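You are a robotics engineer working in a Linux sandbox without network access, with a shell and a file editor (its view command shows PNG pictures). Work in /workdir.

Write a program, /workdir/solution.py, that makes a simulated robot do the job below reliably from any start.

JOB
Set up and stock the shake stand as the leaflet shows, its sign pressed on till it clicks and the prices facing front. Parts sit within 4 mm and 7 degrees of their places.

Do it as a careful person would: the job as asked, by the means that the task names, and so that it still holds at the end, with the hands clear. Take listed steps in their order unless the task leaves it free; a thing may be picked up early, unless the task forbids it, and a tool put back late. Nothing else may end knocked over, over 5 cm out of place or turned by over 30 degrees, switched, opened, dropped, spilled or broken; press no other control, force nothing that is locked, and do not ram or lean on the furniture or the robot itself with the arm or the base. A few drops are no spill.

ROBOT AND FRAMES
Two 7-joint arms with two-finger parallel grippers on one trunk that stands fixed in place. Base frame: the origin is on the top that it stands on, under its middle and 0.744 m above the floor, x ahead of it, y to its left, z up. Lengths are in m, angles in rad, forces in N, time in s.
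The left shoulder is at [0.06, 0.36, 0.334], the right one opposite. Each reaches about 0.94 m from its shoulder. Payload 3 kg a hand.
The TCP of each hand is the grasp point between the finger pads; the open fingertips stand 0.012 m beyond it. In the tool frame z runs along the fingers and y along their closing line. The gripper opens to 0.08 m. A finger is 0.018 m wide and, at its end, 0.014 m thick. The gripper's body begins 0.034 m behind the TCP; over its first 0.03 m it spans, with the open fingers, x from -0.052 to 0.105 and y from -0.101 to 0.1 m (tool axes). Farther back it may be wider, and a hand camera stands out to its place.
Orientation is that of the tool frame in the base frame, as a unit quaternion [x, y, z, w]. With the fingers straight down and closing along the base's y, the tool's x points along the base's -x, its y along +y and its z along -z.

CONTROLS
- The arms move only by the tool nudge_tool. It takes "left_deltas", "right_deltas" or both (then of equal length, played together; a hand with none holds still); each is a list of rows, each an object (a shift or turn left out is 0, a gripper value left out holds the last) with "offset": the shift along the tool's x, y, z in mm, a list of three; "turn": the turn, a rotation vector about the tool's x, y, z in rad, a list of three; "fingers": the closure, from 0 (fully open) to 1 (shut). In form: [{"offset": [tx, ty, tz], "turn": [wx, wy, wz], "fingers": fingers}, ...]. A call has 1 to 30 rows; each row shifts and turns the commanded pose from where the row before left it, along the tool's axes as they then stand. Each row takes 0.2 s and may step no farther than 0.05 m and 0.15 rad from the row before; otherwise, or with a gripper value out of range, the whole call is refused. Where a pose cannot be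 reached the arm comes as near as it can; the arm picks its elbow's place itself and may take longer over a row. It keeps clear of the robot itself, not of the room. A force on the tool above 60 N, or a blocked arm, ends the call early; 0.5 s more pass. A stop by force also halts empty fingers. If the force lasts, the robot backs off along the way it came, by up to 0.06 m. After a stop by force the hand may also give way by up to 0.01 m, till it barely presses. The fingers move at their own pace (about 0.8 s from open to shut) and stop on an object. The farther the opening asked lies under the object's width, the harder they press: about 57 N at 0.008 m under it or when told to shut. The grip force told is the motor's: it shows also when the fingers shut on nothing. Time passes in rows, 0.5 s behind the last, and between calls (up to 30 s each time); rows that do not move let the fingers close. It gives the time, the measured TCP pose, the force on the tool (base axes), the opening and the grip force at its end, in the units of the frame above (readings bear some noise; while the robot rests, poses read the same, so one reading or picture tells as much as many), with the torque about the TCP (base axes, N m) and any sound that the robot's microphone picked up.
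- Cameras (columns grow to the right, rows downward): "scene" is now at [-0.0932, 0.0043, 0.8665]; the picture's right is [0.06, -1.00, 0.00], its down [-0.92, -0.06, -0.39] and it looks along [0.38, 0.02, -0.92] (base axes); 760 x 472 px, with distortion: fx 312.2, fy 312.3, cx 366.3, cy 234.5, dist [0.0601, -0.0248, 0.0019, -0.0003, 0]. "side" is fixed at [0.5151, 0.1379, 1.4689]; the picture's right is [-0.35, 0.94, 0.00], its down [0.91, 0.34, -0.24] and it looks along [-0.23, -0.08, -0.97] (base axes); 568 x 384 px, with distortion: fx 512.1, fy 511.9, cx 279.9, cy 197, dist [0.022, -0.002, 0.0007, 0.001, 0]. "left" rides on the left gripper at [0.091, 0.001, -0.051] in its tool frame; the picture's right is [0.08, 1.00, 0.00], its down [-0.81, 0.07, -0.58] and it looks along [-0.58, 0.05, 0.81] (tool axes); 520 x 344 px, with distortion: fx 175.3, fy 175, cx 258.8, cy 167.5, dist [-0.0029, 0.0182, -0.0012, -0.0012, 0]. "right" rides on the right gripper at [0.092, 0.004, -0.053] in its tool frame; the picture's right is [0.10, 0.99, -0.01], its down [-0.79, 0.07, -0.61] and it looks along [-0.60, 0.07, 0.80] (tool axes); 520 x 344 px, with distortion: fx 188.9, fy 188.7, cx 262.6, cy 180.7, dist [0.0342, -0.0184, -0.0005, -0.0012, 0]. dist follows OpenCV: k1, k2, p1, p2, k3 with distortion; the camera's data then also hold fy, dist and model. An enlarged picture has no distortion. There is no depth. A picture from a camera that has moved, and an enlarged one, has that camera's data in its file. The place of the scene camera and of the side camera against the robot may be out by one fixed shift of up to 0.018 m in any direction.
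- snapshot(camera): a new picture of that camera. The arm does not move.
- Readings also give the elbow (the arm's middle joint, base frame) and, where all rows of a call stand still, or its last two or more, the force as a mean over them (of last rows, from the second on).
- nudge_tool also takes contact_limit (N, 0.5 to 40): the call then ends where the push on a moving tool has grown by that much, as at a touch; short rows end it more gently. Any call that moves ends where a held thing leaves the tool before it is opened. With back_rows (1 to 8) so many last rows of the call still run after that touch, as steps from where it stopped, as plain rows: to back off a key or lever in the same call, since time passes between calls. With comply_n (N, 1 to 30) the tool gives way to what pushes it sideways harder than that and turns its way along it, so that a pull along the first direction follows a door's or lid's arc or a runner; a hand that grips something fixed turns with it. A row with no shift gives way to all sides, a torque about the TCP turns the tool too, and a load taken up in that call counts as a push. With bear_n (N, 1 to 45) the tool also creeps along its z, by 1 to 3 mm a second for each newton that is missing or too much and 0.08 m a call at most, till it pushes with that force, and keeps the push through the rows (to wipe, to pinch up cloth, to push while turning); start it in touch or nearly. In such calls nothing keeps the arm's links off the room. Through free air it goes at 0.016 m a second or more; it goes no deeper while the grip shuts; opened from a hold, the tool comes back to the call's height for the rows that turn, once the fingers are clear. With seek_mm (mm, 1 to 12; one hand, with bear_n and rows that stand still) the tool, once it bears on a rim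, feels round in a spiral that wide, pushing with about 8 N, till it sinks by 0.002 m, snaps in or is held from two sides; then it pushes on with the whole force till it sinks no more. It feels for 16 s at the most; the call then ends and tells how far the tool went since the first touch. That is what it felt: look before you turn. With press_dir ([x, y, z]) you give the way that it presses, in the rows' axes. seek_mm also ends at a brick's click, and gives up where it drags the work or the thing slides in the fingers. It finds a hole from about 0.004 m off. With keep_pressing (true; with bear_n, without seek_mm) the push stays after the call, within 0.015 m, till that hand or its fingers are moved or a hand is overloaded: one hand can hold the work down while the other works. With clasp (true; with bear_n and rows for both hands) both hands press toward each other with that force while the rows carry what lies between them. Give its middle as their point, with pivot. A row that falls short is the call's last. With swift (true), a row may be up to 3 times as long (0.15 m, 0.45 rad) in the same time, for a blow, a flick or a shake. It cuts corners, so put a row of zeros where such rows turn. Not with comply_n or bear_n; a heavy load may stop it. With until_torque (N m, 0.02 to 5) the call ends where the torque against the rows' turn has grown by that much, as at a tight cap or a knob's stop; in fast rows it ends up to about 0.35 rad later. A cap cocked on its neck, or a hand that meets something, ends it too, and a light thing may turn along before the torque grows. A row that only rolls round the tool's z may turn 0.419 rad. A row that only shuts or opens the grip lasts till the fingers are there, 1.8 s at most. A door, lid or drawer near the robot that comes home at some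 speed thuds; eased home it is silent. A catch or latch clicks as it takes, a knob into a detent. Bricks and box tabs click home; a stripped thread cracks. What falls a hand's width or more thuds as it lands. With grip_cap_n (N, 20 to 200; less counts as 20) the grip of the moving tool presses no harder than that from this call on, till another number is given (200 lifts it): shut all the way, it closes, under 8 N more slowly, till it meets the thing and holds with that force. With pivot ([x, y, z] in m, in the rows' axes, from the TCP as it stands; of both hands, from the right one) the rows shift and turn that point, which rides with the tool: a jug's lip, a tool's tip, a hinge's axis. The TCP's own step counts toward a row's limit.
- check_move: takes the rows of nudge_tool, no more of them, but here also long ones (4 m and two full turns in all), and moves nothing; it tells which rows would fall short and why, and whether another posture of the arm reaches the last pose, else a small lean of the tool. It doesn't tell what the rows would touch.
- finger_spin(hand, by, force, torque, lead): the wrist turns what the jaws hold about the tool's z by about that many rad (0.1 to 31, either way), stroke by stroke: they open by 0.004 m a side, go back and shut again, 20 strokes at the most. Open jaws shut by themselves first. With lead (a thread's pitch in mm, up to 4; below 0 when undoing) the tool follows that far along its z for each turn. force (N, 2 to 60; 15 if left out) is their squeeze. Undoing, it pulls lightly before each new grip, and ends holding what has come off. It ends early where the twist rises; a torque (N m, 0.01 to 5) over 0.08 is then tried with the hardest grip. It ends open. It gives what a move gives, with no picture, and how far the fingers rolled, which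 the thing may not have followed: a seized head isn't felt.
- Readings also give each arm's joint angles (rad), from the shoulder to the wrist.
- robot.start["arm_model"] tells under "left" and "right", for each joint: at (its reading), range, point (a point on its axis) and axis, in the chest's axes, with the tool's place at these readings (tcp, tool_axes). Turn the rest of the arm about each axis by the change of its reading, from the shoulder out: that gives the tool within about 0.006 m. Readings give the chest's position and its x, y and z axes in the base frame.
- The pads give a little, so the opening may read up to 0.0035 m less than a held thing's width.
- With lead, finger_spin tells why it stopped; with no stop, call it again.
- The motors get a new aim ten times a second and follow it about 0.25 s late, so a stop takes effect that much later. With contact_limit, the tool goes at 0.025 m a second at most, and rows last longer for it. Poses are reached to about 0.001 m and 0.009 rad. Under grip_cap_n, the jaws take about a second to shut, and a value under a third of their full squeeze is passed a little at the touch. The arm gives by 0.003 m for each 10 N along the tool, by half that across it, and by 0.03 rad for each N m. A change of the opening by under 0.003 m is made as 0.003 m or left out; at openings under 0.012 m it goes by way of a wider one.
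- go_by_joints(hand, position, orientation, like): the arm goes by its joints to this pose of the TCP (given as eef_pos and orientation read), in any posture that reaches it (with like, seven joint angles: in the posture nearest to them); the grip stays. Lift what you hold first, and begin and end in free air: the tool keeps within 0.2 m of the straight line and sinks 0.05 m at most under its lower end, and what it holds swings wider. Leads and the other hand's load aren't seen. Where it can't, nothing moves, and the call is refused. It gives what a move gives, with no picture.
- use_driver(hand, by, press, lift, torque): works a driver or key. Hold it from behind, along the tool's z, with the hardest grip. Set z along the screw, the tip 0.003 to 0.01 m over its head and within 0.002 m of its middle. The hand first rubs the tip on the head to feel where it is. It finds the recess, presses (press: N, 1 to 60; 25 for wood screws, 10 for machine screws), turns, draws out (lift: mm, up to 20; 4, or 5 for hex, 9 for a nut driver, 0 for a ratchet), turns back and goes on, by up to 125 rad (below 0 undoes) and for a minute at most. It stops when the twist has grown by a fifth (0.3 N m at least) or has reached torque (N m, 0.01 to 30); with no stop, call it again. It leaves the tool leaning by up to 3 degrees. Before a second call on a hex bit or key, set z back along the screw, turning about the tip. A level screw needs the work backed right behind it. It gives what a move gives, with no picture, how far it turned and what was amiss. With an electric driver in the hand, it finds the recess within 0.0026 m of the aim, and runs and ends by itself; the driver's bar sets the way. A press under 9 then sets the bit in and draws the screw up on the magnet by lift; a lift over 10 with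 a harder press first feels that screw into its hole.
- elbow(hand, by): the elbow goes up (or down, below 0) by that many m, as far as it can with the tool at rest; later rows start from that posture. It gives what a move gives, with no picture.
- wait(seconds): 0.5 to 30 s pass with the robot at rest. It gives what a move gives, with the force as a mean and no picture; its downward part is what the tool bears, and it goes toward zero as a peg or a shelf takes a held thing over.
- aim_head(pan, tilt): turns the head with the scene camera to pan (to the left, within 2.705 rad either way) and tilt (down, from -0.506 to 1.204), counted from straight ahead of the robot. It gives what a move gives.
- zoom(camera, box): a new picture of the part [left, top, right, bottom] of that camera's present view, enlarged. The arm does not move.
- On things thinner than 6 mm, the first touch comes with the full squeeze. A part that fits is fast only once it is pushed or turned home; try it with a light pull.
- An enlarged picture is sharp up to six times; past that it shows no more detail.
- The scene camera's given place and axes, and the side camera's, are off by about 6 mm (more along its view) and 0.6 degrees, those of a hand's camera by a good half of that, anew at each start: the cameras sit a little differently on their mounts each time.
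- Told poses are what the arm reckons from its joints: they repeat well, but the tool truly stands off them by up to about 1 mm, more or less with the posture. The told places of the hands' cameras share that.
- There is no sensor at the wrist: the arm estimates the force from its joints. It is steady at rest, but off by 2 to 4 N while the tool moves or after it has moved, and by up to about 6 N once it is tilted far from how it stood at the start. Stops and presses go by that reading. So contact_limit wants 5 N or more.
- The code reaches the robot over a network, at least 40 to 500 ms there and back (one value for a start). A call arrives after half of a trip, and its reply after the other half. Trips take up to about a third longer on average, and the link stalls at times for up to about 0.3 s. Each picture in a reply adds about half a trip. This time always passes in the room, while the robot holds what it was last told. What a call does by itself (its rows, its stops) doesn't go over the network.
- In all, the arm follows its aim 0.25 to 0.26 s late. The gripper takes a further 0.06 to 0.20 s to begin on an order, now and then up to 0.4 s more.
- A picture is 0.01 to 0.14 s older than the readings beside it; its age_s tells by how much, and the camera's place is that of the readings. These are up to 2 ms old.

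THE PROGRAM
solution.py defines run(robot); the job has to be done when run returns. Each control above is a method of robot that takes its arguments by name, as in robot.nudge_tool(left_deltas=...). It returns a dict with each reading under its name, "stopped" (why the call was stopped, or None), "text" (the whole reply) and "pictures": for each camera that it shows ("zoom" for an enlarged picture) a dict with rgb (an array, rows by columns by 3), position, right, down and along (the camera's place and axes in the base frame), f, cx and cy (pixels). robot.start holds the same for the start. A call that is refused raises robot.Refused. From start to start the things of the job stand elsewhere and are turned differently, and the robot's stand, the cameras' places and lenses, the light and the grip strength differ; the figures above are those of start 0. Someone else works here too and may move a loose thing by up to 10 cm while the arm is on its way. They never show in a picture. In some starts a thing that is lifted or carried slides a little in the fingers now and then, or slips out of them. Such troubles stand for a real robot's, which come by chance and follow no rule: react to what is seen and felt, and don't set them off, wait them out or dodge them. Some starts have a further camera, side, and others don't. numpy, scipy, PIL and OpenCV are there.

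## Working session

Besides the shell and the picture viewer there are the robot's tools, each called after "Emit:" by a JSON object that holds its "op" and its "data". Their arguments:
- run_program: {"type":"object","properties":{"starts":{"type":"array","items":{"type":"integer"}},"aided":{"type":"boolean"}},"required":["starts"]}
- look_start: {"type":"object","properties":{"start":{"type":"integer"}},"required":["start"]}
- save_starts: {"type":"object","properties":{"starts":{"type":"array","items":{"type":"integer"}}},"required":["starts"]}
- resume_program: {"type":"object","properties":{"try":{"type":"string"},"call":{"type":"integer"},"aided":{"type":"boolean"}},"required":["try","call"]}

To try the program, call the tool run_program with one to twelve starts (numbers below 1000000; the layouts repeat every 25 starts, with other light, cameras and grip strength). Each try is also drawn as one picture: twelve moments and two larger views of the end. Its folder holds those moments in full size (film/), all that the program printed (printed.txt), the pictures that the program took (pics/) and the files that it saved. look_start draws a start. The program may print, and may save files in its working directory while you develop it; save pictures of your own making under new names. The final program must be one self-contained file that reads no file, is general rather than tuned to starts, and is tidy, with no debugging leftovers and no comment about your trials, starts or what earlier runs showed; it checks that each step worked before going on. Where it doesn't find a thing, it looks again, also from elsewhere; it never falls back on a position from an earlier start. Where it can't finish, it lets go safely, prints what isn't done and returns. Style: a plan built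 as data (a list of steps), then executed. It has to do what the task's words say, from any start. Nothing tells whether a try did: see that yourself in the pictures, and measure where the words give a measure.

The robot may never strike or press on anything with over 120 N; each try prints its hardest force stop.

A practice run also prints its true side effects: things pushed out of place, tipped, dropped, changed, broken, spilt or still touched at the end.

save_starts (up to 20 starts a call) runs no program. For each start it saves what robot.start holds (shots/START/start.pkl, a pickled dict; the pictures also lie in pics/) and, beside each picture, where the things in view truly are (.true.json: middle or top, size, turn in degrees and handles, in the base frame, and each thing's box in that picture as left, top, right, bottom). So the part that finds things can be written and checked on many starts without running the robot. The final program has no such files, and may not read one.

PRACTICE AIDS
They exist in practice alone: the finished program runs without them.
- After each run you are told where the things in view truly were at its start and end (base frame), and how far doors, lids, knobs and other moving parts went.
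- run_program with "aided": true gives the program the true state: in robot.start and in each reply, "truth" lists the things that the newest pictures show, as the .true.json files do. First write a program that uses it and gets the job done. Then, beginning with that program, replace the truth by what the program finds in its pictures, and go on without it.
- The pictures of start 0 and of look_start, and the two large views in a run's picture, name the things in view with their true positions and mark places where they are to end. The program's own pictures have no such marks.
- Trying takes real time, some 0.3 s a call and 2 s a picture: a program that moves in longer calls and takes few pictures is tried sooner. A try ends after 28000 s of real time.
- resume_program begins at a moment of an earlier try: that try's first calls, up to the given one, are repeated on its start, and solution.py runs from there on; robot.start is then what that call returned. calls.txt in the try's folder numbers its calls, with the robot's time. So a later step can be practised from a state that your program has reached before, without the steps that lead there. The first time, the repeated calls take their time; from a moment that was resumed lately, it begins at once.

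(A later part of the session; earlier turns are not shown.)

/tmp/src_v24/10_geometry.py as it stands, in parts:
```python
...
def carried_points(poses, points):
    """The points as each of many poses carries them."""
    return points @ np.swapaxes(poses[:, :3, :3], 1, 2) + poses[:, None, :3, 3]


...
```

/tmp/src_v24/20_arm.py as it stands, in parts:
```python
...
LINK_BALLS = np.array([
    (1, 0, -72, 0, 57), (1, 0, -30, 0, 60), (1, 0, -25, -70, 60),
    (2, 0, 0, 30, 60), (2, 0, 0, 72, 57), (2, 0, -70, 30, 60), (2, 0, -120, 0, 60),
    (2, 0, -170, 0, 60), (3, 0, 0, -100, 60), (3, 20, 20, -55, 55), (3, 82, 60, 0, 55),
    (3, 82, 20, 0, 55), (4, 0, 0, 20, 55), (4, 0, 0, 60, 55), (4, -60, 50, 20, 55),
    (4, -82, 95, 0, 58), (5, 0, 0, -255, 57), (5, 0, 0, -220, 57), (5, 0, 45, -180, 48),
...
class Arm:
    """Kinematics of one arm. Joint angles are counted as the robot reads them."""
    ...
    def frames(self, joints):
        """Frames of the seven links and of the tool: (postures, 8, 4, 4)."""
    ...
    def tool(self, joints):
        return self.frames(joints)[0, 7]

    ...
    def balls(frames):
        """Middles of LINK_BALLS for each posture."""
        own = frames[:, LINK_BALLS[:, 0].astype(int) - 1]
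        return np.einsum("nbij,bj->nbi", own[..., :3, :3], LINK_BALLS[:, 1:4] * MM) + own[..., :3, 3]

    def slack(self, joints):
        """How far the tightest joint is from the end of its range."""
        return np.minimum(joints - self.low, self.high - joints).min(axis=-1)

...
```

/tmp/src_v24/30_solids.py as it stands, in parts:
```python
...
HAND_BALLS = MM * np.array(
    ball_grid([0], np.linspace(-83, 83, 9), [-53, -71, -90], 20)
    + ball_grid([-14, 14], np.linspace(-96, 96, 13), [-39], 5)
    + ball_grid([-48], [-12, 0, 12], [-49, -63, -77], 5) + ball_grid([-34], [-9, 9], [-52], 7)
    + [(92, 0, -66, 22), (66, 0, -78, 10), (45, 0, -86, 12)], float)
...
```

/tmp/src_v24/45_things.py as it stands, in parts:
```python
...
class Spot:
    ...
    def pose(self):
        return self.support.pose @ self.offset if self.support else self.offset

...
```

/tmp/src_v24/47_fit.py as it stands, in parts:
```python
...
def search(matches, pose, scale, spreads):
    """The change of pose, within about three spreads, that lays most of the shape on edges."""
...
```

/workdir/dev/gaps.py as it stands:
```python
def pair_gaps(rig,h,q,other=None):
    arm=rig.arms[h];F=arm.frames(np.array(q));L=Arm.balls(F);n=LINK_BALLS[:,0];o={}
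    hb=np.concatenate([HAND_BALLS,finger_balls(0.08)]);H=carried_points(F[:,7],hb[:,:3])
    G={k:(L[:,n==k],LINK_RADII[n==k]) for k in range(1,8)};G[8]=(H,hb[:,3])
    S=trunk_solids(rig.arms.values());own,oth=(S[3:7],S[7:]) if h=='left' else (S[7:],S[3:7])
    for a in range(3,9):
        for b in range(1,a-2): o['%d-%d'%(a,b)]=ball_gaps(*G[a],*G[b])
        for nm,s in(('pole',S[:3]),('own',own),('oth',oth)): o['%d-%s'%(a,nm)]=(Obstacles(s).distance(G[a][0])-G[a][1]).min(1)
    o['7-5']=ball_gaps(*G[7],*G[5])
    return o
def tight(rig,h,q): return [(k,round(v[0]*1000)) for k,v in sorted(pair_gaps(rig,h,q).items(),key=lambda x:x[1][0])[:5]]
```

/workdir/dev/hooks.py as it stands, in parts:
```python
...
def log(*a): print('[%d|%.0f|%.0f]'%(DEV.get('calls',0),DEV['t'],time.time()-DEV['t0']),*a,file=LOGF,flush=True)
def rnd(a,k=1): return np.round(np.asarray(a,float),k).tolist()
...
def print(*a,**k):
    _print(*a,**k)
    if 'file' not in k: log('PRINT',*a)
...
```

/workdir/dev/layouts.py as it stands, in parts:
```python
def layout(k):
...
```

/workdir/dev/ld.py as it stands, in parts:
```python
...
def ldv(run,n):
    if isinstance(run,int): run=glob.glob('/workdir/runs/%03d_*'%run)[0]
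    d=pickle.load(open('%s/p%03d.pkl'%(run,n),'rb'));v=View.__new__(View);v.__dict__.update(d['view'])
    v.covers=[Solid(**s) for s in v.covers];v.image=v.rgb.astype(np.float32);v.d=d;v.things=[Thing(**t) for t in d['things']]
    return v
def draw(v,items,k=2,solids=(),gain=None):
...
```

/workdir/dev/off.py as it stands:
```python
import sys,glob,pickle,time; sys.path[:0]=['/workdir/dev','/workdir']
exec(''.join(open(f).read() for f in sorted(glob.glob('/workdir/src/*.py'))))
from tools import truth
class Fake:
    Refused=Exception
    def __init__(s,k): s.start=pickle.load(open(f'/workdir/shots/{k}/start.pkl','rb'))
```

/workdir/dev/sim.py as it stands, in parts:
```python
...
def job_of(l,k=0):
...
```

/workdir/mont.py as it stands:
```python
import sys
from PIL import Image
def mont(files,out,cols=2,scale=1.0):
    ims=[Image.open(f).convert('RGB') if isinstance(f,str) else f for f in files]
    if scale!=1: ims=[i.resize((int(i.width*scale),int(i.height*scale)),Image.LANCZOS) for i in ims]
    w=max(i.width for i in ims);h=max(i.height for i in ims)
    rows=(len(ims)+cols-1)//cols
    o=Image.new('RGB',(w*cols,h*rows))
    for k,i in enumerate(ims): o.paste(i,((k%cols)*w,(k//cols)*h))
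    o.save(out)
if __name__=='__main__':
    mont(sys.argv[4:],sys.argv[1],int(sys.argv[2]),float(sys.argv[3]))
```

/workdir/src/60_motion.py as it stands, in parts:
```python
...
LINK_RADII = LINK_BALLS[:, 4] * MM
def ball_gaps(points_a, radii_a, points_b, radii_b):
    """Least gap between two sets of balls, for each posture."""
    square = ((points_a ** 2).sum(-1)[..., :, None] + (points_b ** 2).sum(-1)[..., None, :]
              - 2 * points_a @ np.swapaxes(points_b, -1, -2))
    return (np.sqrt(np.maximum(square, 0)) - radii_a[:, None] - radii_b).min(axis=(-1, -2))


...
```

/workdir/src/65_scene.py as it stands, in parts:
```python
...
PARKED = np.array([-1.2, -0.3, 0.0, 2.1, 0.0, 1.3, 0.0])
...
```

```bash
cd /workdir && grep -A58 "===== put in the middle ticket" runs/028_start177/log.txt | cut -c1-160 | grep -v "measure base\|measure rack"; grep -A30 "===== put in the left ticket" runs/028_start102/log.txt | cut -c1-160| grep -v "measure base\|measure rack"
```

```text
[346|669|878] carry_out ===== put in the middle ticket
[346|669|878] sits -> False -
[346|669|878] next_move -> left ticket 1 cost 1.31 grip 0.44 direct
[352|680|886]   measure ticket [76] True 1.00/1.00 moved [0.4, -0.1, -0.2] [-0.0, -0.0, 0.2] TRUE [1.0, -0.4, 0.4] yaw 0.4 tilt 0
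[355|686|890] grasp -> 0.0458 0.0458 38.3
[362|697|906]   measure ticket [77] True 1.00/1.00 moved [-0.2, -0.0, 0.8] [0.0, 0.0, 0.0] TRUE [0.3, 0.6, -0.9] yaw 0.7 tilt 0
[365|702|915]    ! nudge_tool stopped in row 4 (left hand): touch None
[366|703|917]    ! nudge_tool stopped in row 2 (left hand): touch None
[366|703|917] lower -> False left [-0.2, 0.1, 9.4] open 0.0458 F [-0.3, 1.4, -0.1]
[368|706|921]   measure ticket [79] True 1.00/1.00 moved [0.2, -0.0, 0.0] [0.0, -0.0, -0.0] TRUE [0.1, 0.5, -0.3] yaw 1.1 tilt 0
[368|706|921] measure_hold HOLD
[375|716|937]   measure ticket [81] True 1.00/1.00 moved [-0.0, 0.5, -0.4] [-0.4, 0.0, -0.0] TRUE [-0.0, -0.1, 0.1] yaw 1.1 tilt 0
[375|716|937]   measure ticket [80, 81] True 0.98/0.97 moved [0.0, -0.2, 0.3] [-0.1, 0.0, -0.0] TRUE [-0.0, 0.0, -0.1] yaw 1.1 tilt 0
[381|729|956]    ! nudge_tool stopped in row 4 (left hand): touch None
[382|730|958]    ! nudge_tool stopped in row 2 (left hand): touch None
[382|730|958] lower -> False left [0.0, 0.1, 9.5] open 0.0458 F [-1.0, 0.9, 1.5]
[384|733|963]   measure ticket [83] True 1.00/1.00 moved [0.0, -0.1, -0.3] [0.1, 0.0, -0.0] TRUE [-0.2, 0.7, -0.2] yaw 0.5 tilt 1
[387|738|972]    ! nudge_tool stopped in row 4 (left hand): touch None
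[388|739|974]    ! nudge_tool stopped in row 2 (left hand): touch None
[388|739|974] lower -> False left [0.2, -0.5, 9.5] open 0.0458 F [0.4, -0.4, 1.3]
[390|742|979]   measure ticket [85] True 1.00/1.00 moved [0.1, -0.0, 0.1] [0.0, 0.0, 0.0] TRUE [0.2, 0.9, -0.4] yaw 0.6 tilt 0
[393|747|988]    ! nudge_tool stopped in row 4 (left hand): touch None
[394|748|990]    ! nudge_tool stopped in row 3 (left hand): touch None
[395|749|992]    ! nudge_tool stopped in row 2 (left hand): touch None
[395|749|992] lower -> False left [-0.0, 1.0, 9.6] open 0.0458 F [-2.3, 2.1, 2.0]
[397|752|997]   measure ticket [87] True 0.96/0.92 moved [0.0, -0.0, 0.1] [0.0, 0.0, -0.0] TRUE [-0.3, 0.5, 0.0] yaw 1.0 tilt 1
[400|757|1005]    ! nudge_tool stopped in row 4 (left hand): touch None
[401|758|1007]    ! nudge_tool stopped in row 2 (left hand): touch None
[401|758|1007] lower -> False left [0.7, -0.8, 10.8] open 0.0458 F [-0.1, 1.7, 2.9]
[403|760|1012]   measure ticket [89] True 1.00/1.00 moved [0.0, 0.0, 0.2] [0.0, 0.0, -0.0] TRUE [-0.4, 0.9, -0.4] yaw 0.5 tilt 0
[406|766|1022] lower -> True left [0.4, 0.1, 0.2] open 0.0458 F [-0.8, 0.2, 0.5]
[409|770|1026]   measure ticket [91] True 1.00/1.00 moved [-0.7, -0.4, -0.5] [0.0, -0.0, 0.5] TRUE [-0.1, 0.9, 0.3] yaw 0.9 tilt 0
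[409|770|1026] sits -> True [0.9, 0.5]
[409|770|1026] carry_out ===== put in the left ticket
[409|770|1026] sits -> False -
[409|770|1026] next_move -> left ticket 0 cost 1.29 grip 0.44 direct
[416|780|1035]   measure ticket [93] True 1.00/1.00 moved [-0.1, 0.4, -0.3] [-0.0, -0.0, -0.2] TRUE [0.2, -0.1, 0.6] yaw 0.1 tilt 0
[419|787|1041] grasp -> 0.0458 0.0458 38.7
[423|792|1052]    ODD POSTURE left [0.38, -0.147, -0.188, 2.374, -0.138, 0.515, -3.337] [0.651, -0.003, 0.38, 2.53, -0.41, 1.049, -3.53] [0.789, -0.002, 0.243, 
[426|796|1056]   measure ticket [94] True 0.93/0.86 moved [-0.1, -0.1, 0.7] [0.0, 0.0, -0.0] TRUE [0.2, 0.2, -0.7] yaw 0.2 tilt 3
[429|802|1066] lower -> True left [-0.1, 0.2, -0.3] open 0.0458 F [0.1, 1.3, 1.8]
[432|806|1072]   measure ticket [96] True 1.00/1.00 moved [-1.1, -0.6, -0.4] [0.0, 0.0, -0.1] TRUE [-0.3, 0.5, 0.1] yaw -0.5 tilt 0
[432|806|1072] sits -> True [1.3, 0.1]
[432|806|1072] carry_out ===== put in the right ticket
[432|806|1072] sits -> False -
[432|806|1072] next_move -> left ticket 2 cost 1.48 grip 0.44 direct
[439|815|1080]   measure ticket [98] True 1.00/1.00 moved [-0.4, 0.3, -0.3] [-0.0, -0.0, -0.4] TRUE [-0.1, -0.0, 0.5] yaw -0.1 tilt 0
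[442|822|1085] grasp -> 0.0449 0.0458 38.4
[449|832|1103]   measure ticket [99] True 0.93/0.91 moved [0.0, -0.0, 0.8] [0.0, 0.0, 0.0] TRUE [-0.5, -0.0, -0.3] yaw 0.4 tilt 3
[350|654|839] carry_out ===== put in the left ticket
[350|654|839] sits -> False -
[350|654|840] next_move -> left ticket 0 cost 1.30 grip 0.44 direct
[357|663|846]   measure ticket [79] True 1.00/1.00 moved [0.1, 0.5, -0.3] [-0.0, 0.0, -0.2] TRUE [0.5, -0.3, 0.8] yaw -0.3 tilt 0
[360|670|851] grasp -> 0.0458 0.0456 47.0
[364|675|861]    ODD POSTURE left [0.375, -0.148, -0.185, 2.377, -0.141, 0.51, -3.334] [0.646, -0.005, 0.384, 2.536, -0.414, 1.041, -3.535] [0.787, -0.005, 0.24
[367|679|864]   measure ticket [80] True 1.00/1.00 moved [0.0, -0.0, 0.1] [-0.0, -0.0, -0.0] TRUE [0.5, -0.8, 0.3] yaw -0.2 tilt 3
[370|684|873]    ! nudge_tool stopped in row 4 (left hand): touch None
[371|685|875]    ! nudge_tool stopped in row 2 (left hand): touch None
[371|685|875] lower -> False left [-0.2, 0.6, 8.3] open 0.0458 F [1.4, 0.6, 0.7]
[373|688|880]   measure ticket [82] True 0.95/0.93 moved [-0.0, 0.1, 0.6] [-0.0, 0.0, 0.0] TRUE [-0.0, -0.8, -0.1] yaw -0.2 tilt 3
[373|688|880] measure_hold HOLD
[379|697|894]   measure ticket [84] True 1.00/1.00 moved [-0.0, -0.8, 0.7] [3.2, -0.0, -0.1] TRUE [0.0, 1.0, -0.9] yaw -0.1 tilt 3
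[379|697|895]   measure ticket [83, 84] True 0.91/0.87 moved [0.0, 1.2, -0.8] [0.9, -0.0, 0.0] TRUE [0.0, 0.1, -0.0] yaw -0.1 tilt 3
[380|697|899]    ODD POSTURE right [0.096, 0.257, 0.297, 2.162, 0.791, 1.339, -2.442] [-0.552, -0.021, 0.148, 2.131, 0.396, 1.32, -1.221] [-0.424, -0.024, 0.021
[386|710|914]    ! nudge_tool stopped in row 4 (left hand): touch None
[387|710|916]    ! nudge_tool stopped in row 2 (left hand): touch None
[387|710|916] lower -> False left [0.1, 1.0, 8.7] open 0.0458 F [1.3, 0.9, -0.3]
[389|713|921]   measure ticket [86] True 1.00/1.00 moved [-0.1, 0.0, -0.2] [-0.0, -0.0, 0.0] TRUE [0.3, -0.1, 0.2] yaw -0.1 tilt 5
[392|718|930] lower -> True left [0.4, -0.3, -0.3] open 0.0458 F [0.5, 0.4, 1.5]
[395|722|935]   measure ticket [88] True 1.00/1.00 moved [-0.3, -0.4, -0.5] [0.0, -0.0, -0.4] TRUE [0.0, 0.4, 0.6] yaw 0.1 tilt 0
[395|722|935] sits -> True [0.7, 0.4]
[395|722|935] carry_out ===== put in the right ticket
[395|722|935] sits -> False -
[395|722|937] next_move -> left ticket 2 cost 1.49 grip 0.44 direct
[402|732|944]   measure ticket [90] True 1.00/1.00 moved [-0.5, 0.5, -0.3] [-0.0, 0.0, -0.3] TRUE [0.5, -0.7, 0.8] yaw -0.6 tilt 0
```

```bash
cd /workdir && grep -A50 "===== put in the middle ticket" runs/028_start177/log.txt | grep "measure base" | cut -c1-150; grep calibrate runs/028_start177/log.txt; cat > dev/t27.py <<'E'
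exec(open('/workdir/dev/ld.py').read())
ims=[]
for n in (78,81,83,91):
    v=ldv('/workdir/runs/028_start177',n)
    ims.append(draw(v,[(t.shape,t.pose,v.d['scale']) for t in v.things if t.kind in('ticket','base')],k=1))
mont(ims,'/workdir/v/a.png',2,1)
E
python dev/t27.py; sed -n '363,367p' runs/028_start177/calls.txt | cut -c1-400
```

```text
[363|697|907]   measure base [78] True 0.96/0.95 moved [-0.3, 0.1, 0.0] [0.0, 0.0, 0.2] TRUE [-1.0, 1.3, 0.1] yaw 0.3 tilt 0
[379|724|949]   measure base [82] True 0.92/0.91 moved [0.1, 0.1, 0.0] [0.0, 0.0, 0.0] TRUE [-1.1, 1.2, 0.1] yaw 0.3 tilt 0
[385|733|964]   measure base [84] True 0.92/0.91 moved [0.1, -0.5, 0.0] [0.0, 0.0, -0.0] TRUE [-1.3, 1.7, 0.1] yaw 0.4 tilt 0
[391|742|980]   measure base [86] True 0.96/0.96 moved [-0.1, 0.1, 0.0] [0.0, 0.0, 0.1] TRUE [-1.2, 1.6, 0.1] yaw 0.3 tilt 0
[398|752|998]   measure base [88] True 0.93/0.92 moved [0.1, 0.0, 0.0] [0.0, 0.0, -0.0] TRUE [-1.3, 1.6, 0.1] yaw 0.3 tilt 0
[404|760|1013]   measure base [90] True 0.94/0.94 moved [-0.1, 0.3, 0.0] [0.0, 0.0, -0.0] TRUE [-1.2, 1.3, 0.1] yaw 0.3 tilt 0
[427|796|1057]   measure base [95] True 0.97/0.97 moved [-0.2, -0.2, 0.0] [0.0, 0.0, 0.0] TRUE [-0.9, 1.4, 0.1] yaw 0.3 tilt 0
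[65|122|149] calibrate -> 0.995177425343113 -0.009986876840119308 {'left': ([0.3, 2.5, -2.2], [-5.4, 3.7, -1.0]), 'right': ([-2.0, -1.7, -3.9], [3.3, -0.3, 0.2])}
363 703.4 s nudge_tool
364 705.8 s nudge_tool
365 705.9 s zoom
366 706.1 s zoom
367 708.0 s nudge_tool
```

View /workdir/v/a.png

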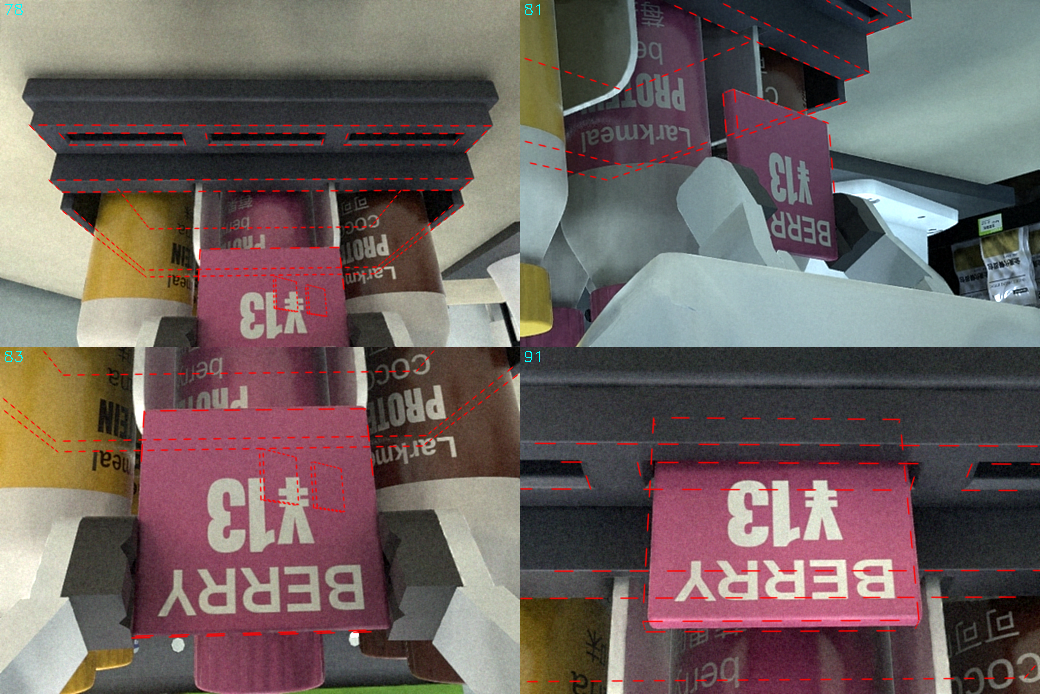

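```bash
cd /workdir && cat dev/t25.py | head -30; grep " ? " runs/028_start111/log.txt | head -1 | wc -c; cat > dev/t28.py <<'E'
exec(open('/workdir/dev/sim.py').read());exec(open('/workdir/dev/gaps.py').read())
import re
job=job_of(layout(0),0);rig=job.rig
for f in sys.argv[1:]:
    for l in open(f+'/log.txt'):
        m=re.search(r'REFUSED.*?(left|right) (\[.*?\]) (\[.*?\])',l)
        if m:
            h,a,b=m[1],eval(m[2]),eval(m[3]);mid=(np.array(a)+b)/2
            print(f[-6:],l.split('|')[0],h,rnd(b,2),rnd(rig.arms[h].tool(b)[:3,3],2),'slack %.2f'%rig.arms[h].slack(np.array(b)),tight(rig,h,a)[:1],tight(rig,h,mid)[:1],tight(rig,h,b)[:2])
E
python dev/t28.py runs/028_start1{10,11,77}
```

```text
exec(open('/workdir/dev/sim.py').read())
import re
job=job_of(layout(8),8);A=job.rig.arms
np.set_printoptions(precision=2,suppress=True,linewidth=200)
print(A['left'].low,A['left'].high)
SP={h:Space(job.rig,h,[box((0,1),(0,1),(-900,-899))],(),PARKED) for h in HANDS}
def info(h,q):
    s=SP[h];F=s.arm.frames(np.array(q));T=F[0,7]
    return np.array([s.fold_gap(F)[0],s.link_gaps(F)[1][0],s.hand_trunk_gap(T)[0]])*1000,T
seen=set()
for f in sorted(glob.glob('runs/0[2-9]*/log.txt')):
    for l in open(f):
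        m=re.search(r'REFUSED.* (left|right) (\[.*?\]) (\[.*?\])',l)
        if m and m[3] not in seen:
            seen.add(m[3]);g,T=info(m[1],eval(m[3]));print('REF',f[5:17],m[1][0],np.array(eval(m[3])),g.round(),T[:3,3],T[:3,2])
        m=re.search(r'ODD POSTURE (left|right) (\[.*?\]) (\[.*?\]) (\[.*?\])',l)
        if m and np.abs(np.subtract(eval(m[3]),eval(m[4])))[[1,3,4,5]].max()>0.15:
            g,T=info(m[1],eval(m[3]));print('ODD',f[5:17],m[1][0],np.array(eval(m[3])),g.round(),np.array(eval(m[4])),info(m[1],eval(m[4]))[0].round())
R=[]
for f in sorted(glob.glob('runs/0[2-9]*/swings.txt')):
    for l in open(f):
        m=re.search(r'(left|right) (\[.*?\]) (\[.*?\])',l);R.append((*info(m[1],eval(m[2]))[0],*eval(m[2])))
R=np.array(R);print(len(R))
for c in range(3): print(R[np.argsort(R[:,c])[:6]])
293
art110 [93 right [0.76, 0.09, 0.53, 1.62, -0.18, 1.76, -0.42] [0.25, 0.12, 0.45] slack 0.94 [('7-5', 20)] [('7-5', 20)] [('7-5', 20), ('8-5', 57)]
art110 [94 right [0.66, 0.7, 0.9, 1.39, -0.76, 1.42, -1.68] [0.29, 0.3, 0.3] slack 1.03 [('7-5', 20)] [('7-5', 20)] [('7-5', 20), ('8-5', 59)]
art110 [127 left [0.62, -0.24, -0.12, 2.76, 1.13, 0.38, -2.25] [0.44, 0.16, 0.22] slack 0.28 [('7-5', 20)] [('7-5', 20)] [('7-5', 20), ('8-5', 78)]
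art110 [128 left [0.3, -0.08, -0.0, 2.76, 1.85, 0.02, -1.63] [0.44, 0.33, 0.15] slack 0.28 [('7-5', 20)] [('7-5', 20)] [('7-5', 20), ('8-5', 57)]
art111 [84 right [0.75, 1.2, 1.19, 0.91, -1.08, 1.52, 0.16] [0.31, 0.38, 0.23] slack 0.52 [('7-5', 20)] [('7-5', 20)] [('7-5', 20), ('8-5', 72)]
art111 [86 right [0.75, 1.2, 1.19, 0.91, -1.08, 1.52, 0.16] [0.31, 0.38, 0.23] slack 0.52 [('7-5', 20)] [('7-5', 20)] [('7-5', 20), ('8-5', 72)]
art111 [88 right [0.75, 1.2, 1.19, 0.91, -1.08, 1.52, 0.16] [0.31, 0.38, 0.23] slack 0.52 [('7-5', 20)] [('7-5', 20)] [('7-5', 20), ('8-5', 72)]
art111 [421 right [0.03, -0.3, 1.29, 2.69, -0.79, 0.39, 1.8] [0.22, 0.05, 0.18] slack 0.27 [('7-5', 20)] [('7-5', 20)] [('7-5', 18), ('8-5', 50)]
art111 [422 right [0.01, -0.18, 1.22, 2.34, -0.72, 0.26, 1.16] [0.24, 0.21, 0.34] slack 0.68 [('7-5', 20)] [('7-5', 20)] [('7-5', 20), ('8-5', 70)]
art111 [424 right [0.01, -0.18, 1.22, 2.34, -0.72, 0.26, 1.16] [0.24, 0.21, 0.34] slack 0.68 [('7-5', 20)] [('7-5', 20)] [('7-5', 20), ('8-5', 70)]
art111 [426 right [0.01, -0.18, 1.22, 2.34, -0.72, 0.26, 1.16] [0.24, 0.21, 0.34] slack 0.68 [('7-5', 20)] [('7-5', 20)] [('7-5', 20), ('8-5', 70)]
art177 [242 right [-0.3, -0.68, 0.69, 2.89, -1.92, 1.71, 0.17] [0.42, -0.4, 0.53] slack 0.15 [('7-5', 20)] [('7-5', 20)] [('7-5', 20), ('5-2', 53)]
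art177 [244 right [-0.3, -0.68, 0.69, 2.89, -1.92, 1.71, 0.17] [0.42, -0.4, 0.53] slack 0.15 [('7-5', 20)] [('7-5', 20)] [('7-5', 20), ('5-2', 53)]
art177 [246 right [-0.3, -0.68, 0.69, 2.89, -1.92, 1.71, 0.17] [0.42, -0.4, 0.53] slack 0.15 [('7-5', 20)] [('7-5', 20)] [('7-5', 20), ('5-2', 53)]
```

```bash
cd /workdir && sed -n '82,95p' runs/028_start111/calls.txt | tr '\n' ';'; cat > dev/e12.py <<'E'
import pickle
def run(robot):
    t=robot.start['text'];print([l for l in t.split('\n') if not l.startswith(('left_','right_e','right_o','chest'))])
E
cat src/*.py dev/e12.py > solution.py
```

```text
82 200.7 s go_by_joints;83 202.8 s go_by_joints;84 204.3 s go_by_joints;85 205.8 s go_by_joints;86 208.8 s nudge_tool;87 210.0 s wait;88 210.2 s zoom;89 210.7 s zoom;90 212.5 s nudge_tool;91 215.2 s nudge_tool;92 216.3 s nudge_tool;93 217.6 s nudge_tool;94 219.4 s nudge_tool;95 222.8 s go_by_joints;
```

Emit:
{"op": "resume_program", "data": {"try": "028_start111", "call": 91}}

```text
start 111: the program ran to its end; ended at 215 s after 0 calls; force stops 0; side effects: none; picture: runs/029_start111/film.png
truly, at the start (base frame, m): stand base middle [0.321, 0.01, 0.023], turned -76.0 degrees; punched back panel middle [0.292, 0.328, 0.083], turned -98.0 degrees; lane divider middle [0.259, 0.475, 0.035], turned 82.0 degrees; lane divider middle [0.218, 0.196, 0.035], turned 82.0 degrees; price ticket middle [0.182, 0.344, 0.026], turned 82.0 degrees; shake bottle middle [0.18, -0.232, 0.063], turned 2.0 degrees; shake bottle middle [0.457, 0.121, 0.063], turned 30.0 degrees; price ticket middle [0.171, 0.267, 0.026], turned 82.0 degrees; shake bottle middle [0.428, -0.274, 0.063], turned 96.0 degrees; shake bottle middle [0.474, -0.16, 0.063], turned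 84.0 degrees; price ticket middle [0.193, 0.422, 0.026], turned 82.0 degrees; shake bottle middle [0.291, -0.403, 0.063], turned -108.0 degrees; shake bottle middle [0.291, -0.184, 0.063], turned 105.0 degrees; header sign middle [0.244, 0.335, 0.035], turned 82.0 degrees; stand leaflet middle [0.67, -0.233, 0.141], turned -88.0 degrees; stapler arm middle [0.718, -0.606, 0.04], turned to -0.0 degrees (shut 0.0, open 9.0)
truly, at the end (base frame, m): stand base middle [0.321, 0.01, 0.023], turned -76.0 degrees; punched back panel middle [0.292, 0.328, 0.083], turned -98.0 degrees; lane divider middle [0.259, 0.475, 0.035], turned 82.0 degrees; lane divider middle [0.218, 0.196, 0.035], turned 82.0 degrees; price ticket middle [0.182, 0.344, 0.026], turned 82.0 degrees; shake bottle middle [0.18, -0.232, 0.063], turned 2.0 degrees; shake bottle middle [0.457, 0.121, 0.063], turned 30.0 degrees; price ticket middle [0.171, 0.267, 0.026], turned 82.0 degrees; shake bottle middle [0.428, -0.274, 0.063], turned 96.0 degrees; shake bottle middle [0.474, -0.16, 0.063], turned 84.0 degrees; price ticket middle [0.193, 0.422, 0.026], turned 82.0 degrees; shake bottle middle [0.291, -0.403, 0.063], turned -108.0 degrees; shake bottle middle [0.291, -0.184, 0.063], turned 105.0 degrees; header sign middle [0.244, 0.335, 0.035], turned 82.0 degrees; slotted block middle [0.239, 0.336, 0.007], turned -98.0 degrees; yellow-collared spray head middle [0.263, 0.802, 0.097], turned -85.0 degrees
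truly, parts that move: stapler arm turns from 0 (shut) to 9 (open) degrees: -0 at the start, -0 to -0 on the way, -0 at the end
['t: 214.6', 'right_contact_force: [-0.5, 0.1, 2.3]', 'right_moment: [-0.2, -0.08, -0.01]', 'right_grip_force: 0.1', 'right_joint angles: [0.618, 1.464, 1.63, 1.066, -1.536, 1.682, 0.269]', 'right hand out of reach, approached as far as the arm can: row 3 (row 3: the arm would meet the other arm; short by 0.009 m and 0.0 rad)', "right joints allow a turn about the tool's z of: [1.745, -3.84]", 'head pan, tilt: [-0.016, 1.105]']
```

```bash
cd /workdir && cat > dev/t29.py <<'E'
exec(open('/workdir/dev/sim.py').read());exec(open('/workdir/dev/gaps.py').read())
job=job_of(layout(0),0);rig=job.rig
FL=rig.arms['left'].frames(PARKED);OL=Arm.balls(FL);n=LINK_BALLS[:,0]
for q in ([0.618, 1.464, 1.63, 1.066, -1.536, 1.682, 0.269],[0.752,1.2,1.19,0.91,-1.08,1.52,0.16],[0.674, 1.012, 1.011, 0.969, -1.011, 1.573, 0.11],[0.56, 1.306, 1.271, 1.157, -1.328, 1.079, -2.939],[0.01, -0.18, 1.22, 2.34, -0.72, 0.26, 1.16]):
    F=rig.arms['right'].frames(np.array(q));H=carried_points(F[:,7],HAND_BALLS[:,:3])
    print(rnd(F[0,7,:3,3],3),rnd(F[0,7,:3,0],2),rnd(F[0,7,:3,2],2),'elbow',rnd(F[0,3,:3,3],2),tight(rig,'right',q)[1:],{k:round(1000*ball_gaps(H,HAND_BALLS[:,3],OL[:,n==k],LINK_RADII[n==k])[0]) for k in(1,2,3)})
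E
python dev/t29.py
```

```text
[0.301, 0.364, 0.21] [-0.15, -0.99, -0.0] [0.03, -0.0, -1.0] elbow [0.27, -0.11, 0.37] [('8-5', 70), ('8-oth', 77), ('3-own', 123), ('5-oth', 149)] {1: 100, 2: 28, 3: 231}
[0.307, 0.379, 0.235] [-0.15, -0.99, -0.0] [0.03, -0.0, -1.0] elbow [0.23, -0.1, 0.42] [('8-5', 72), ('8-oth', 85), ('3-own', 148), ('5-oth', 161)] {1: 107, 2: 34, 3: 220}
[0.401, 0.321, 0.286] [-0.23, -0.97, 0.05] [0.2, -0.1, -0.98] elbow [0.24, -0.12, 0.46] [('8-5', 73), ('3-own', 165), ('8-oth', 180), ('5-2', 203)] {1: 194, 2: 102, 3: 248}
[0.335, 0.413, 0.197] [0.07, 0.94, 0.34] [0.08, 0.34, -0.94] elbow [0.28, -0.13, 0.39] [('8-5', 81), ('8-oth', 109), ('7-oth', 121), ('5-oth', 131)] {1: 130, 2: 66, 3: 267}
[0.241, 0.205, 0.338] [-0.53, -0.51, -0.68] [0.49, 0.47, -0.73] elbow [0.03, -0.28, 0.65] [('8-5', 70), ('5-pole', 106), ('8-oth', 122), ('5-2', 143)] {1: 105, 2: 28, 3: 107}
```

```bash
cd /workdir && grep -B4 -A3 "HOLD" runs/028_start110/log.txt | cut -c1-150; grep -B8 -A5 "SHOVE" runs/028_start52/log.txt | cut -c1-150;  grep -B7 -A7 "SHOVE" runs/028_start111/log.txt | cut -c1-150
```

```text
[220|533|733] next_move -> right bottle 1 cost 1.11 grip 0.20 direct
[227|557|747]   measure bottle [52] True 0.98/0.98 moved [1.1, 1.3, 0.3] [0.0, 0.0, 0.0] TRUE [-0.2, -1.0, 0.0] yaw -36.0 tilt 0
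[230|566|752] grasp -> 0.0378 0.0349 22.8
[237|577|766]   measure bottle [53] True 1.00/1.00 moved [-1.4, -0.4, -2.6] [0.0, 0.8, 0.0] TRUE [0.6, 1.1, -0.4] yaw -35.7 tilt 1
[237|577|766] measure_hold HOLD
[242|586|777]   measure bottle [55] True 0.94/0.83 moved [1.2, -0.0, -0.5] [0.1, 0.2, -0.0] TRUE [-0.6, 1.2, 0.1] yaw -35.7 tilt 1
[242|586|777]   measure bottle [54, 55] True 0.97/0.95 moved [-0.3, -0.0, 0.2] [-0.0, 0.2, -0.0] TRUE [-0.6, 1.3, -0.1] yaw -35.7 tilt 1
[244|590|783]   measure base [56] True 0.84/0.81 moved [1.2, 0.3, 0.0] [0.0, 0.0, 0.0] TRUE [-0.5, 0.2, 0.4] yaw -0.5 tilt 0
[200|404|583] grasp -> 0.0366 0.0338 60.9
[207|413|594]   measure bottle [49] True 0.93/0.89 moved [0.8, 0.1, 0.4] [0.0, -0.4, -0.0] TRUE [-2.3, 0.3, -2.5] yaw -18.8 tilt 1
[208|413|594]   measure base [50] True 0.96/0.91 moved [-0.8, -0.7, 0.0] [0.0, 0.0, -0.0] TRUE [-0.1, 1.4, -0.3] yaw 0.2 tilt 0
[211|421|602] lower -> True left [-0.0, -0.3, 2.1] open 0.0336 F [-1.9, -1.1, 3.2]
[214|426|606]   measure bottle [51] True 1.00/1.00 moved [-0.1, -5.8, 0.3] [0.0, 0.0, 0.0] TRUE [-0.5, 1.5, -0.7] yaw -18.8 tilt 0
[226|444|623]   measure base [53, 55] True 0.92/0.89 moved [-0.8, 1.0, 0.0] [0.0, 0.0, -0.1] TRUE [0.7, 0.4, -0.3] yaw 0.3 tilt 0
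[226|444|624]   measure bottle [52, 54] True 0.99/0.99 moved [-0.3, -5.6, 0.4] [0.0, 0.0, 0.0] TRUE [0.4, 0.2, -0.8] yaw -18.7 tilt 0
[226|444|624] sits -> False [5.6, 0.0]
[226|444|625] shove SHOVE bottle
[233|461|636]   measure base [56] True 0.96/0.93 moved [1.0, -0.8, 0.0] [0.0, 0.0, 0.1] TRUE [-0.3, 1.2, -0.3] yaw 0.2 tilt 0
[234|461|637]   measure bottle [57] True 1.00/1.00 moved [-0.0, -0.9, 0.2] [0.0, 0.0, 0.0] TRUE [-0.5, 2.0, -0.9] yaw -18.8 tilt 0
[237|470|642] grasp -> 0.0345 0.0338 60.7
[240|473|646] shift_to -> [-1.3, -1.1, 0.9] [0.21, -0.25, -0.02] [0.3, 0.2, 0.2]
[243|478|650]   measure bottle [58] True 1.00/1.00 moved [0.1, 0.2, 0.3] [0.0, 0.0, 0.0] TRUE [0.2, 1.5, -0.7] yaw -18.8 tilt 0
[167|384|701] lower -> True left [-0.2, 1.1, 1.6] open 0.0042 F [-1.0, 0.0, 8.8]
[170|388|707] shift_to -> [-0.5, 1.2, 9.2] [0.0, 0.44, 0.02] [0.1, 0.6, 2.6]
[172|393|711]   measure sign [] False 0.00/0.00 moved [0.0, 0.0, 0.0] [0.0, 0.0, 0.0] TRUE [-2.1, -27.3, 69.9] yaw 0.2 tilt 0
[181|404|722]   measure base [43, 45] True 0.98/0.95 moved [0.0, 0.4, 0.0] [0.0, 0.0, -0.1] TRUE [-0.5, -0.8, 0.2] yaw 0.2 tilt 0
[181|404|723]   measure panel [42, 44] True 1.00/1.00 moved [-0.3, 0.1, 3.2] [-0.0, 0.0, 0.3] TRUE [-0.5, -1.4, -3.3] yaw -0.1 tilt 0
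[181|404|723]   measure sign [42, 44] True 0.99/0.99 moved [0.2, -0.0, 0.4] [-0.0, 0.0, 0.0] TRUE [-0.5, -0.4, -0.7] yaw -0.1 tilt 0
[181|404|723] sits -> False [3.7, 0.3]
[181|404|723] shove SHOVE sign
[187|418|732]   measure base [46] True 0.94/0.85 moved [-0.0, -1.3, 0.0] [0.0, 0.0, -0.1] TRUE [-0.4, 0.4, 0.2] yaw 0.3 tilt 0
[188|418|733]   measure sign [47] True 0.89/0.90 moved [-0.4, 0.5, -0.3] [-0.1, 0.0, -0.1] TRUE [-0.2, 0.3, -0.4] yaw 0.1 tilt 0
[191|427|738] grasp -> 0.0042 0.0042 48.6
[192|429|742]    ! nudge_tool  snap
[195|433|747]    ! nudge_tool stopped in row 2 (left hand): touch None
[195|433|747] shift_to -> [-1.4, 1.7, 0.2] [-0.08, -0.14, 0.06] [0.6, -0.5, 2.0]
[197|437|749]   measure sign [] False 0.00/0.00 moved [0.0, 0.0, 0.0] [0.0, 0.0, 0.0] TRUE [-0.6, 1.0, 2.9] yaw 0.3 tilt 0
```

```bash
cd /workdir && cat > /tmp/q.py <<'E'
import glob,re,collections,numpy as np
D=collections.defaultdict(list)
for f in glob.glob('runs/02[68]*/log.txt'):
    g=None
    for l in open(f):
        m=re.search(r'next_move -> \w+ (\w+) .* grip (\S+)',l)
        if m: g=(m[1],m[2])
        m=re.search(r'grasp -> (\S+) (\S+)',l)
        if m and g and g[0]=='bottle': D[g].append(round(1000*(float(m[1])-float(m[2])),1));g=None
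for k in sorted(D): print(k,D[k])
E
python /tmp/q.py; cat > dev/t27.py <<'E'
exec(open('/workdir/dev/ld.py').read())
ims=[]
for r,n in ((110,55),(52,74)):
    v=ldv('/workdir/runs/028_start%d'%r,n)
    ims.append(draw(v,[(t.shape,t.pose,v.d['scale']) for t in v.things if t.kind in('bottle',) and t.pose[2,3]>0.05],k=1))
mont(ims,'/workdir/v/a.png',2,1)
E
python dev/t27.py
```

```text
('bottle', '0.00') [3.1, 0.8, 1.1, 2.1, 2.6, 2.0, 0.9, 0.8, 2.3, 1.9, 1.9, 0.6, 0.2, 0.6, 1.6]
('bottle', '0.05') [1.9, 1.3, 1.0, 1.0, 1.3, 1.7, 1.7, 1.6, 1.0, 0.8, 1.1, 0.9, 0.9, 0.7, 1.5, 0.9, 0.5]
('bottle', '0.20') [3.1, 3.3, 2.7, 2.6, 1.1, 2.9, 2.9, 1.0, 1.5, 1.1, 1.6, 2.3, -0.4, 1.7, -0.1, -0.1, 2.2, 1.9, 1.9, 2.8, 1.9, 2.2, 1.9, 1.9, 1.0, 0.9, 0.6, 0.6, -0.4, 1.6, 0.5, 1.3]
('bottle', '0.44') [2.0, 1.6]
('bottle', '1.23') [3.0, 2.9, 3.3, 0.5, 3.1, 2.6]
```

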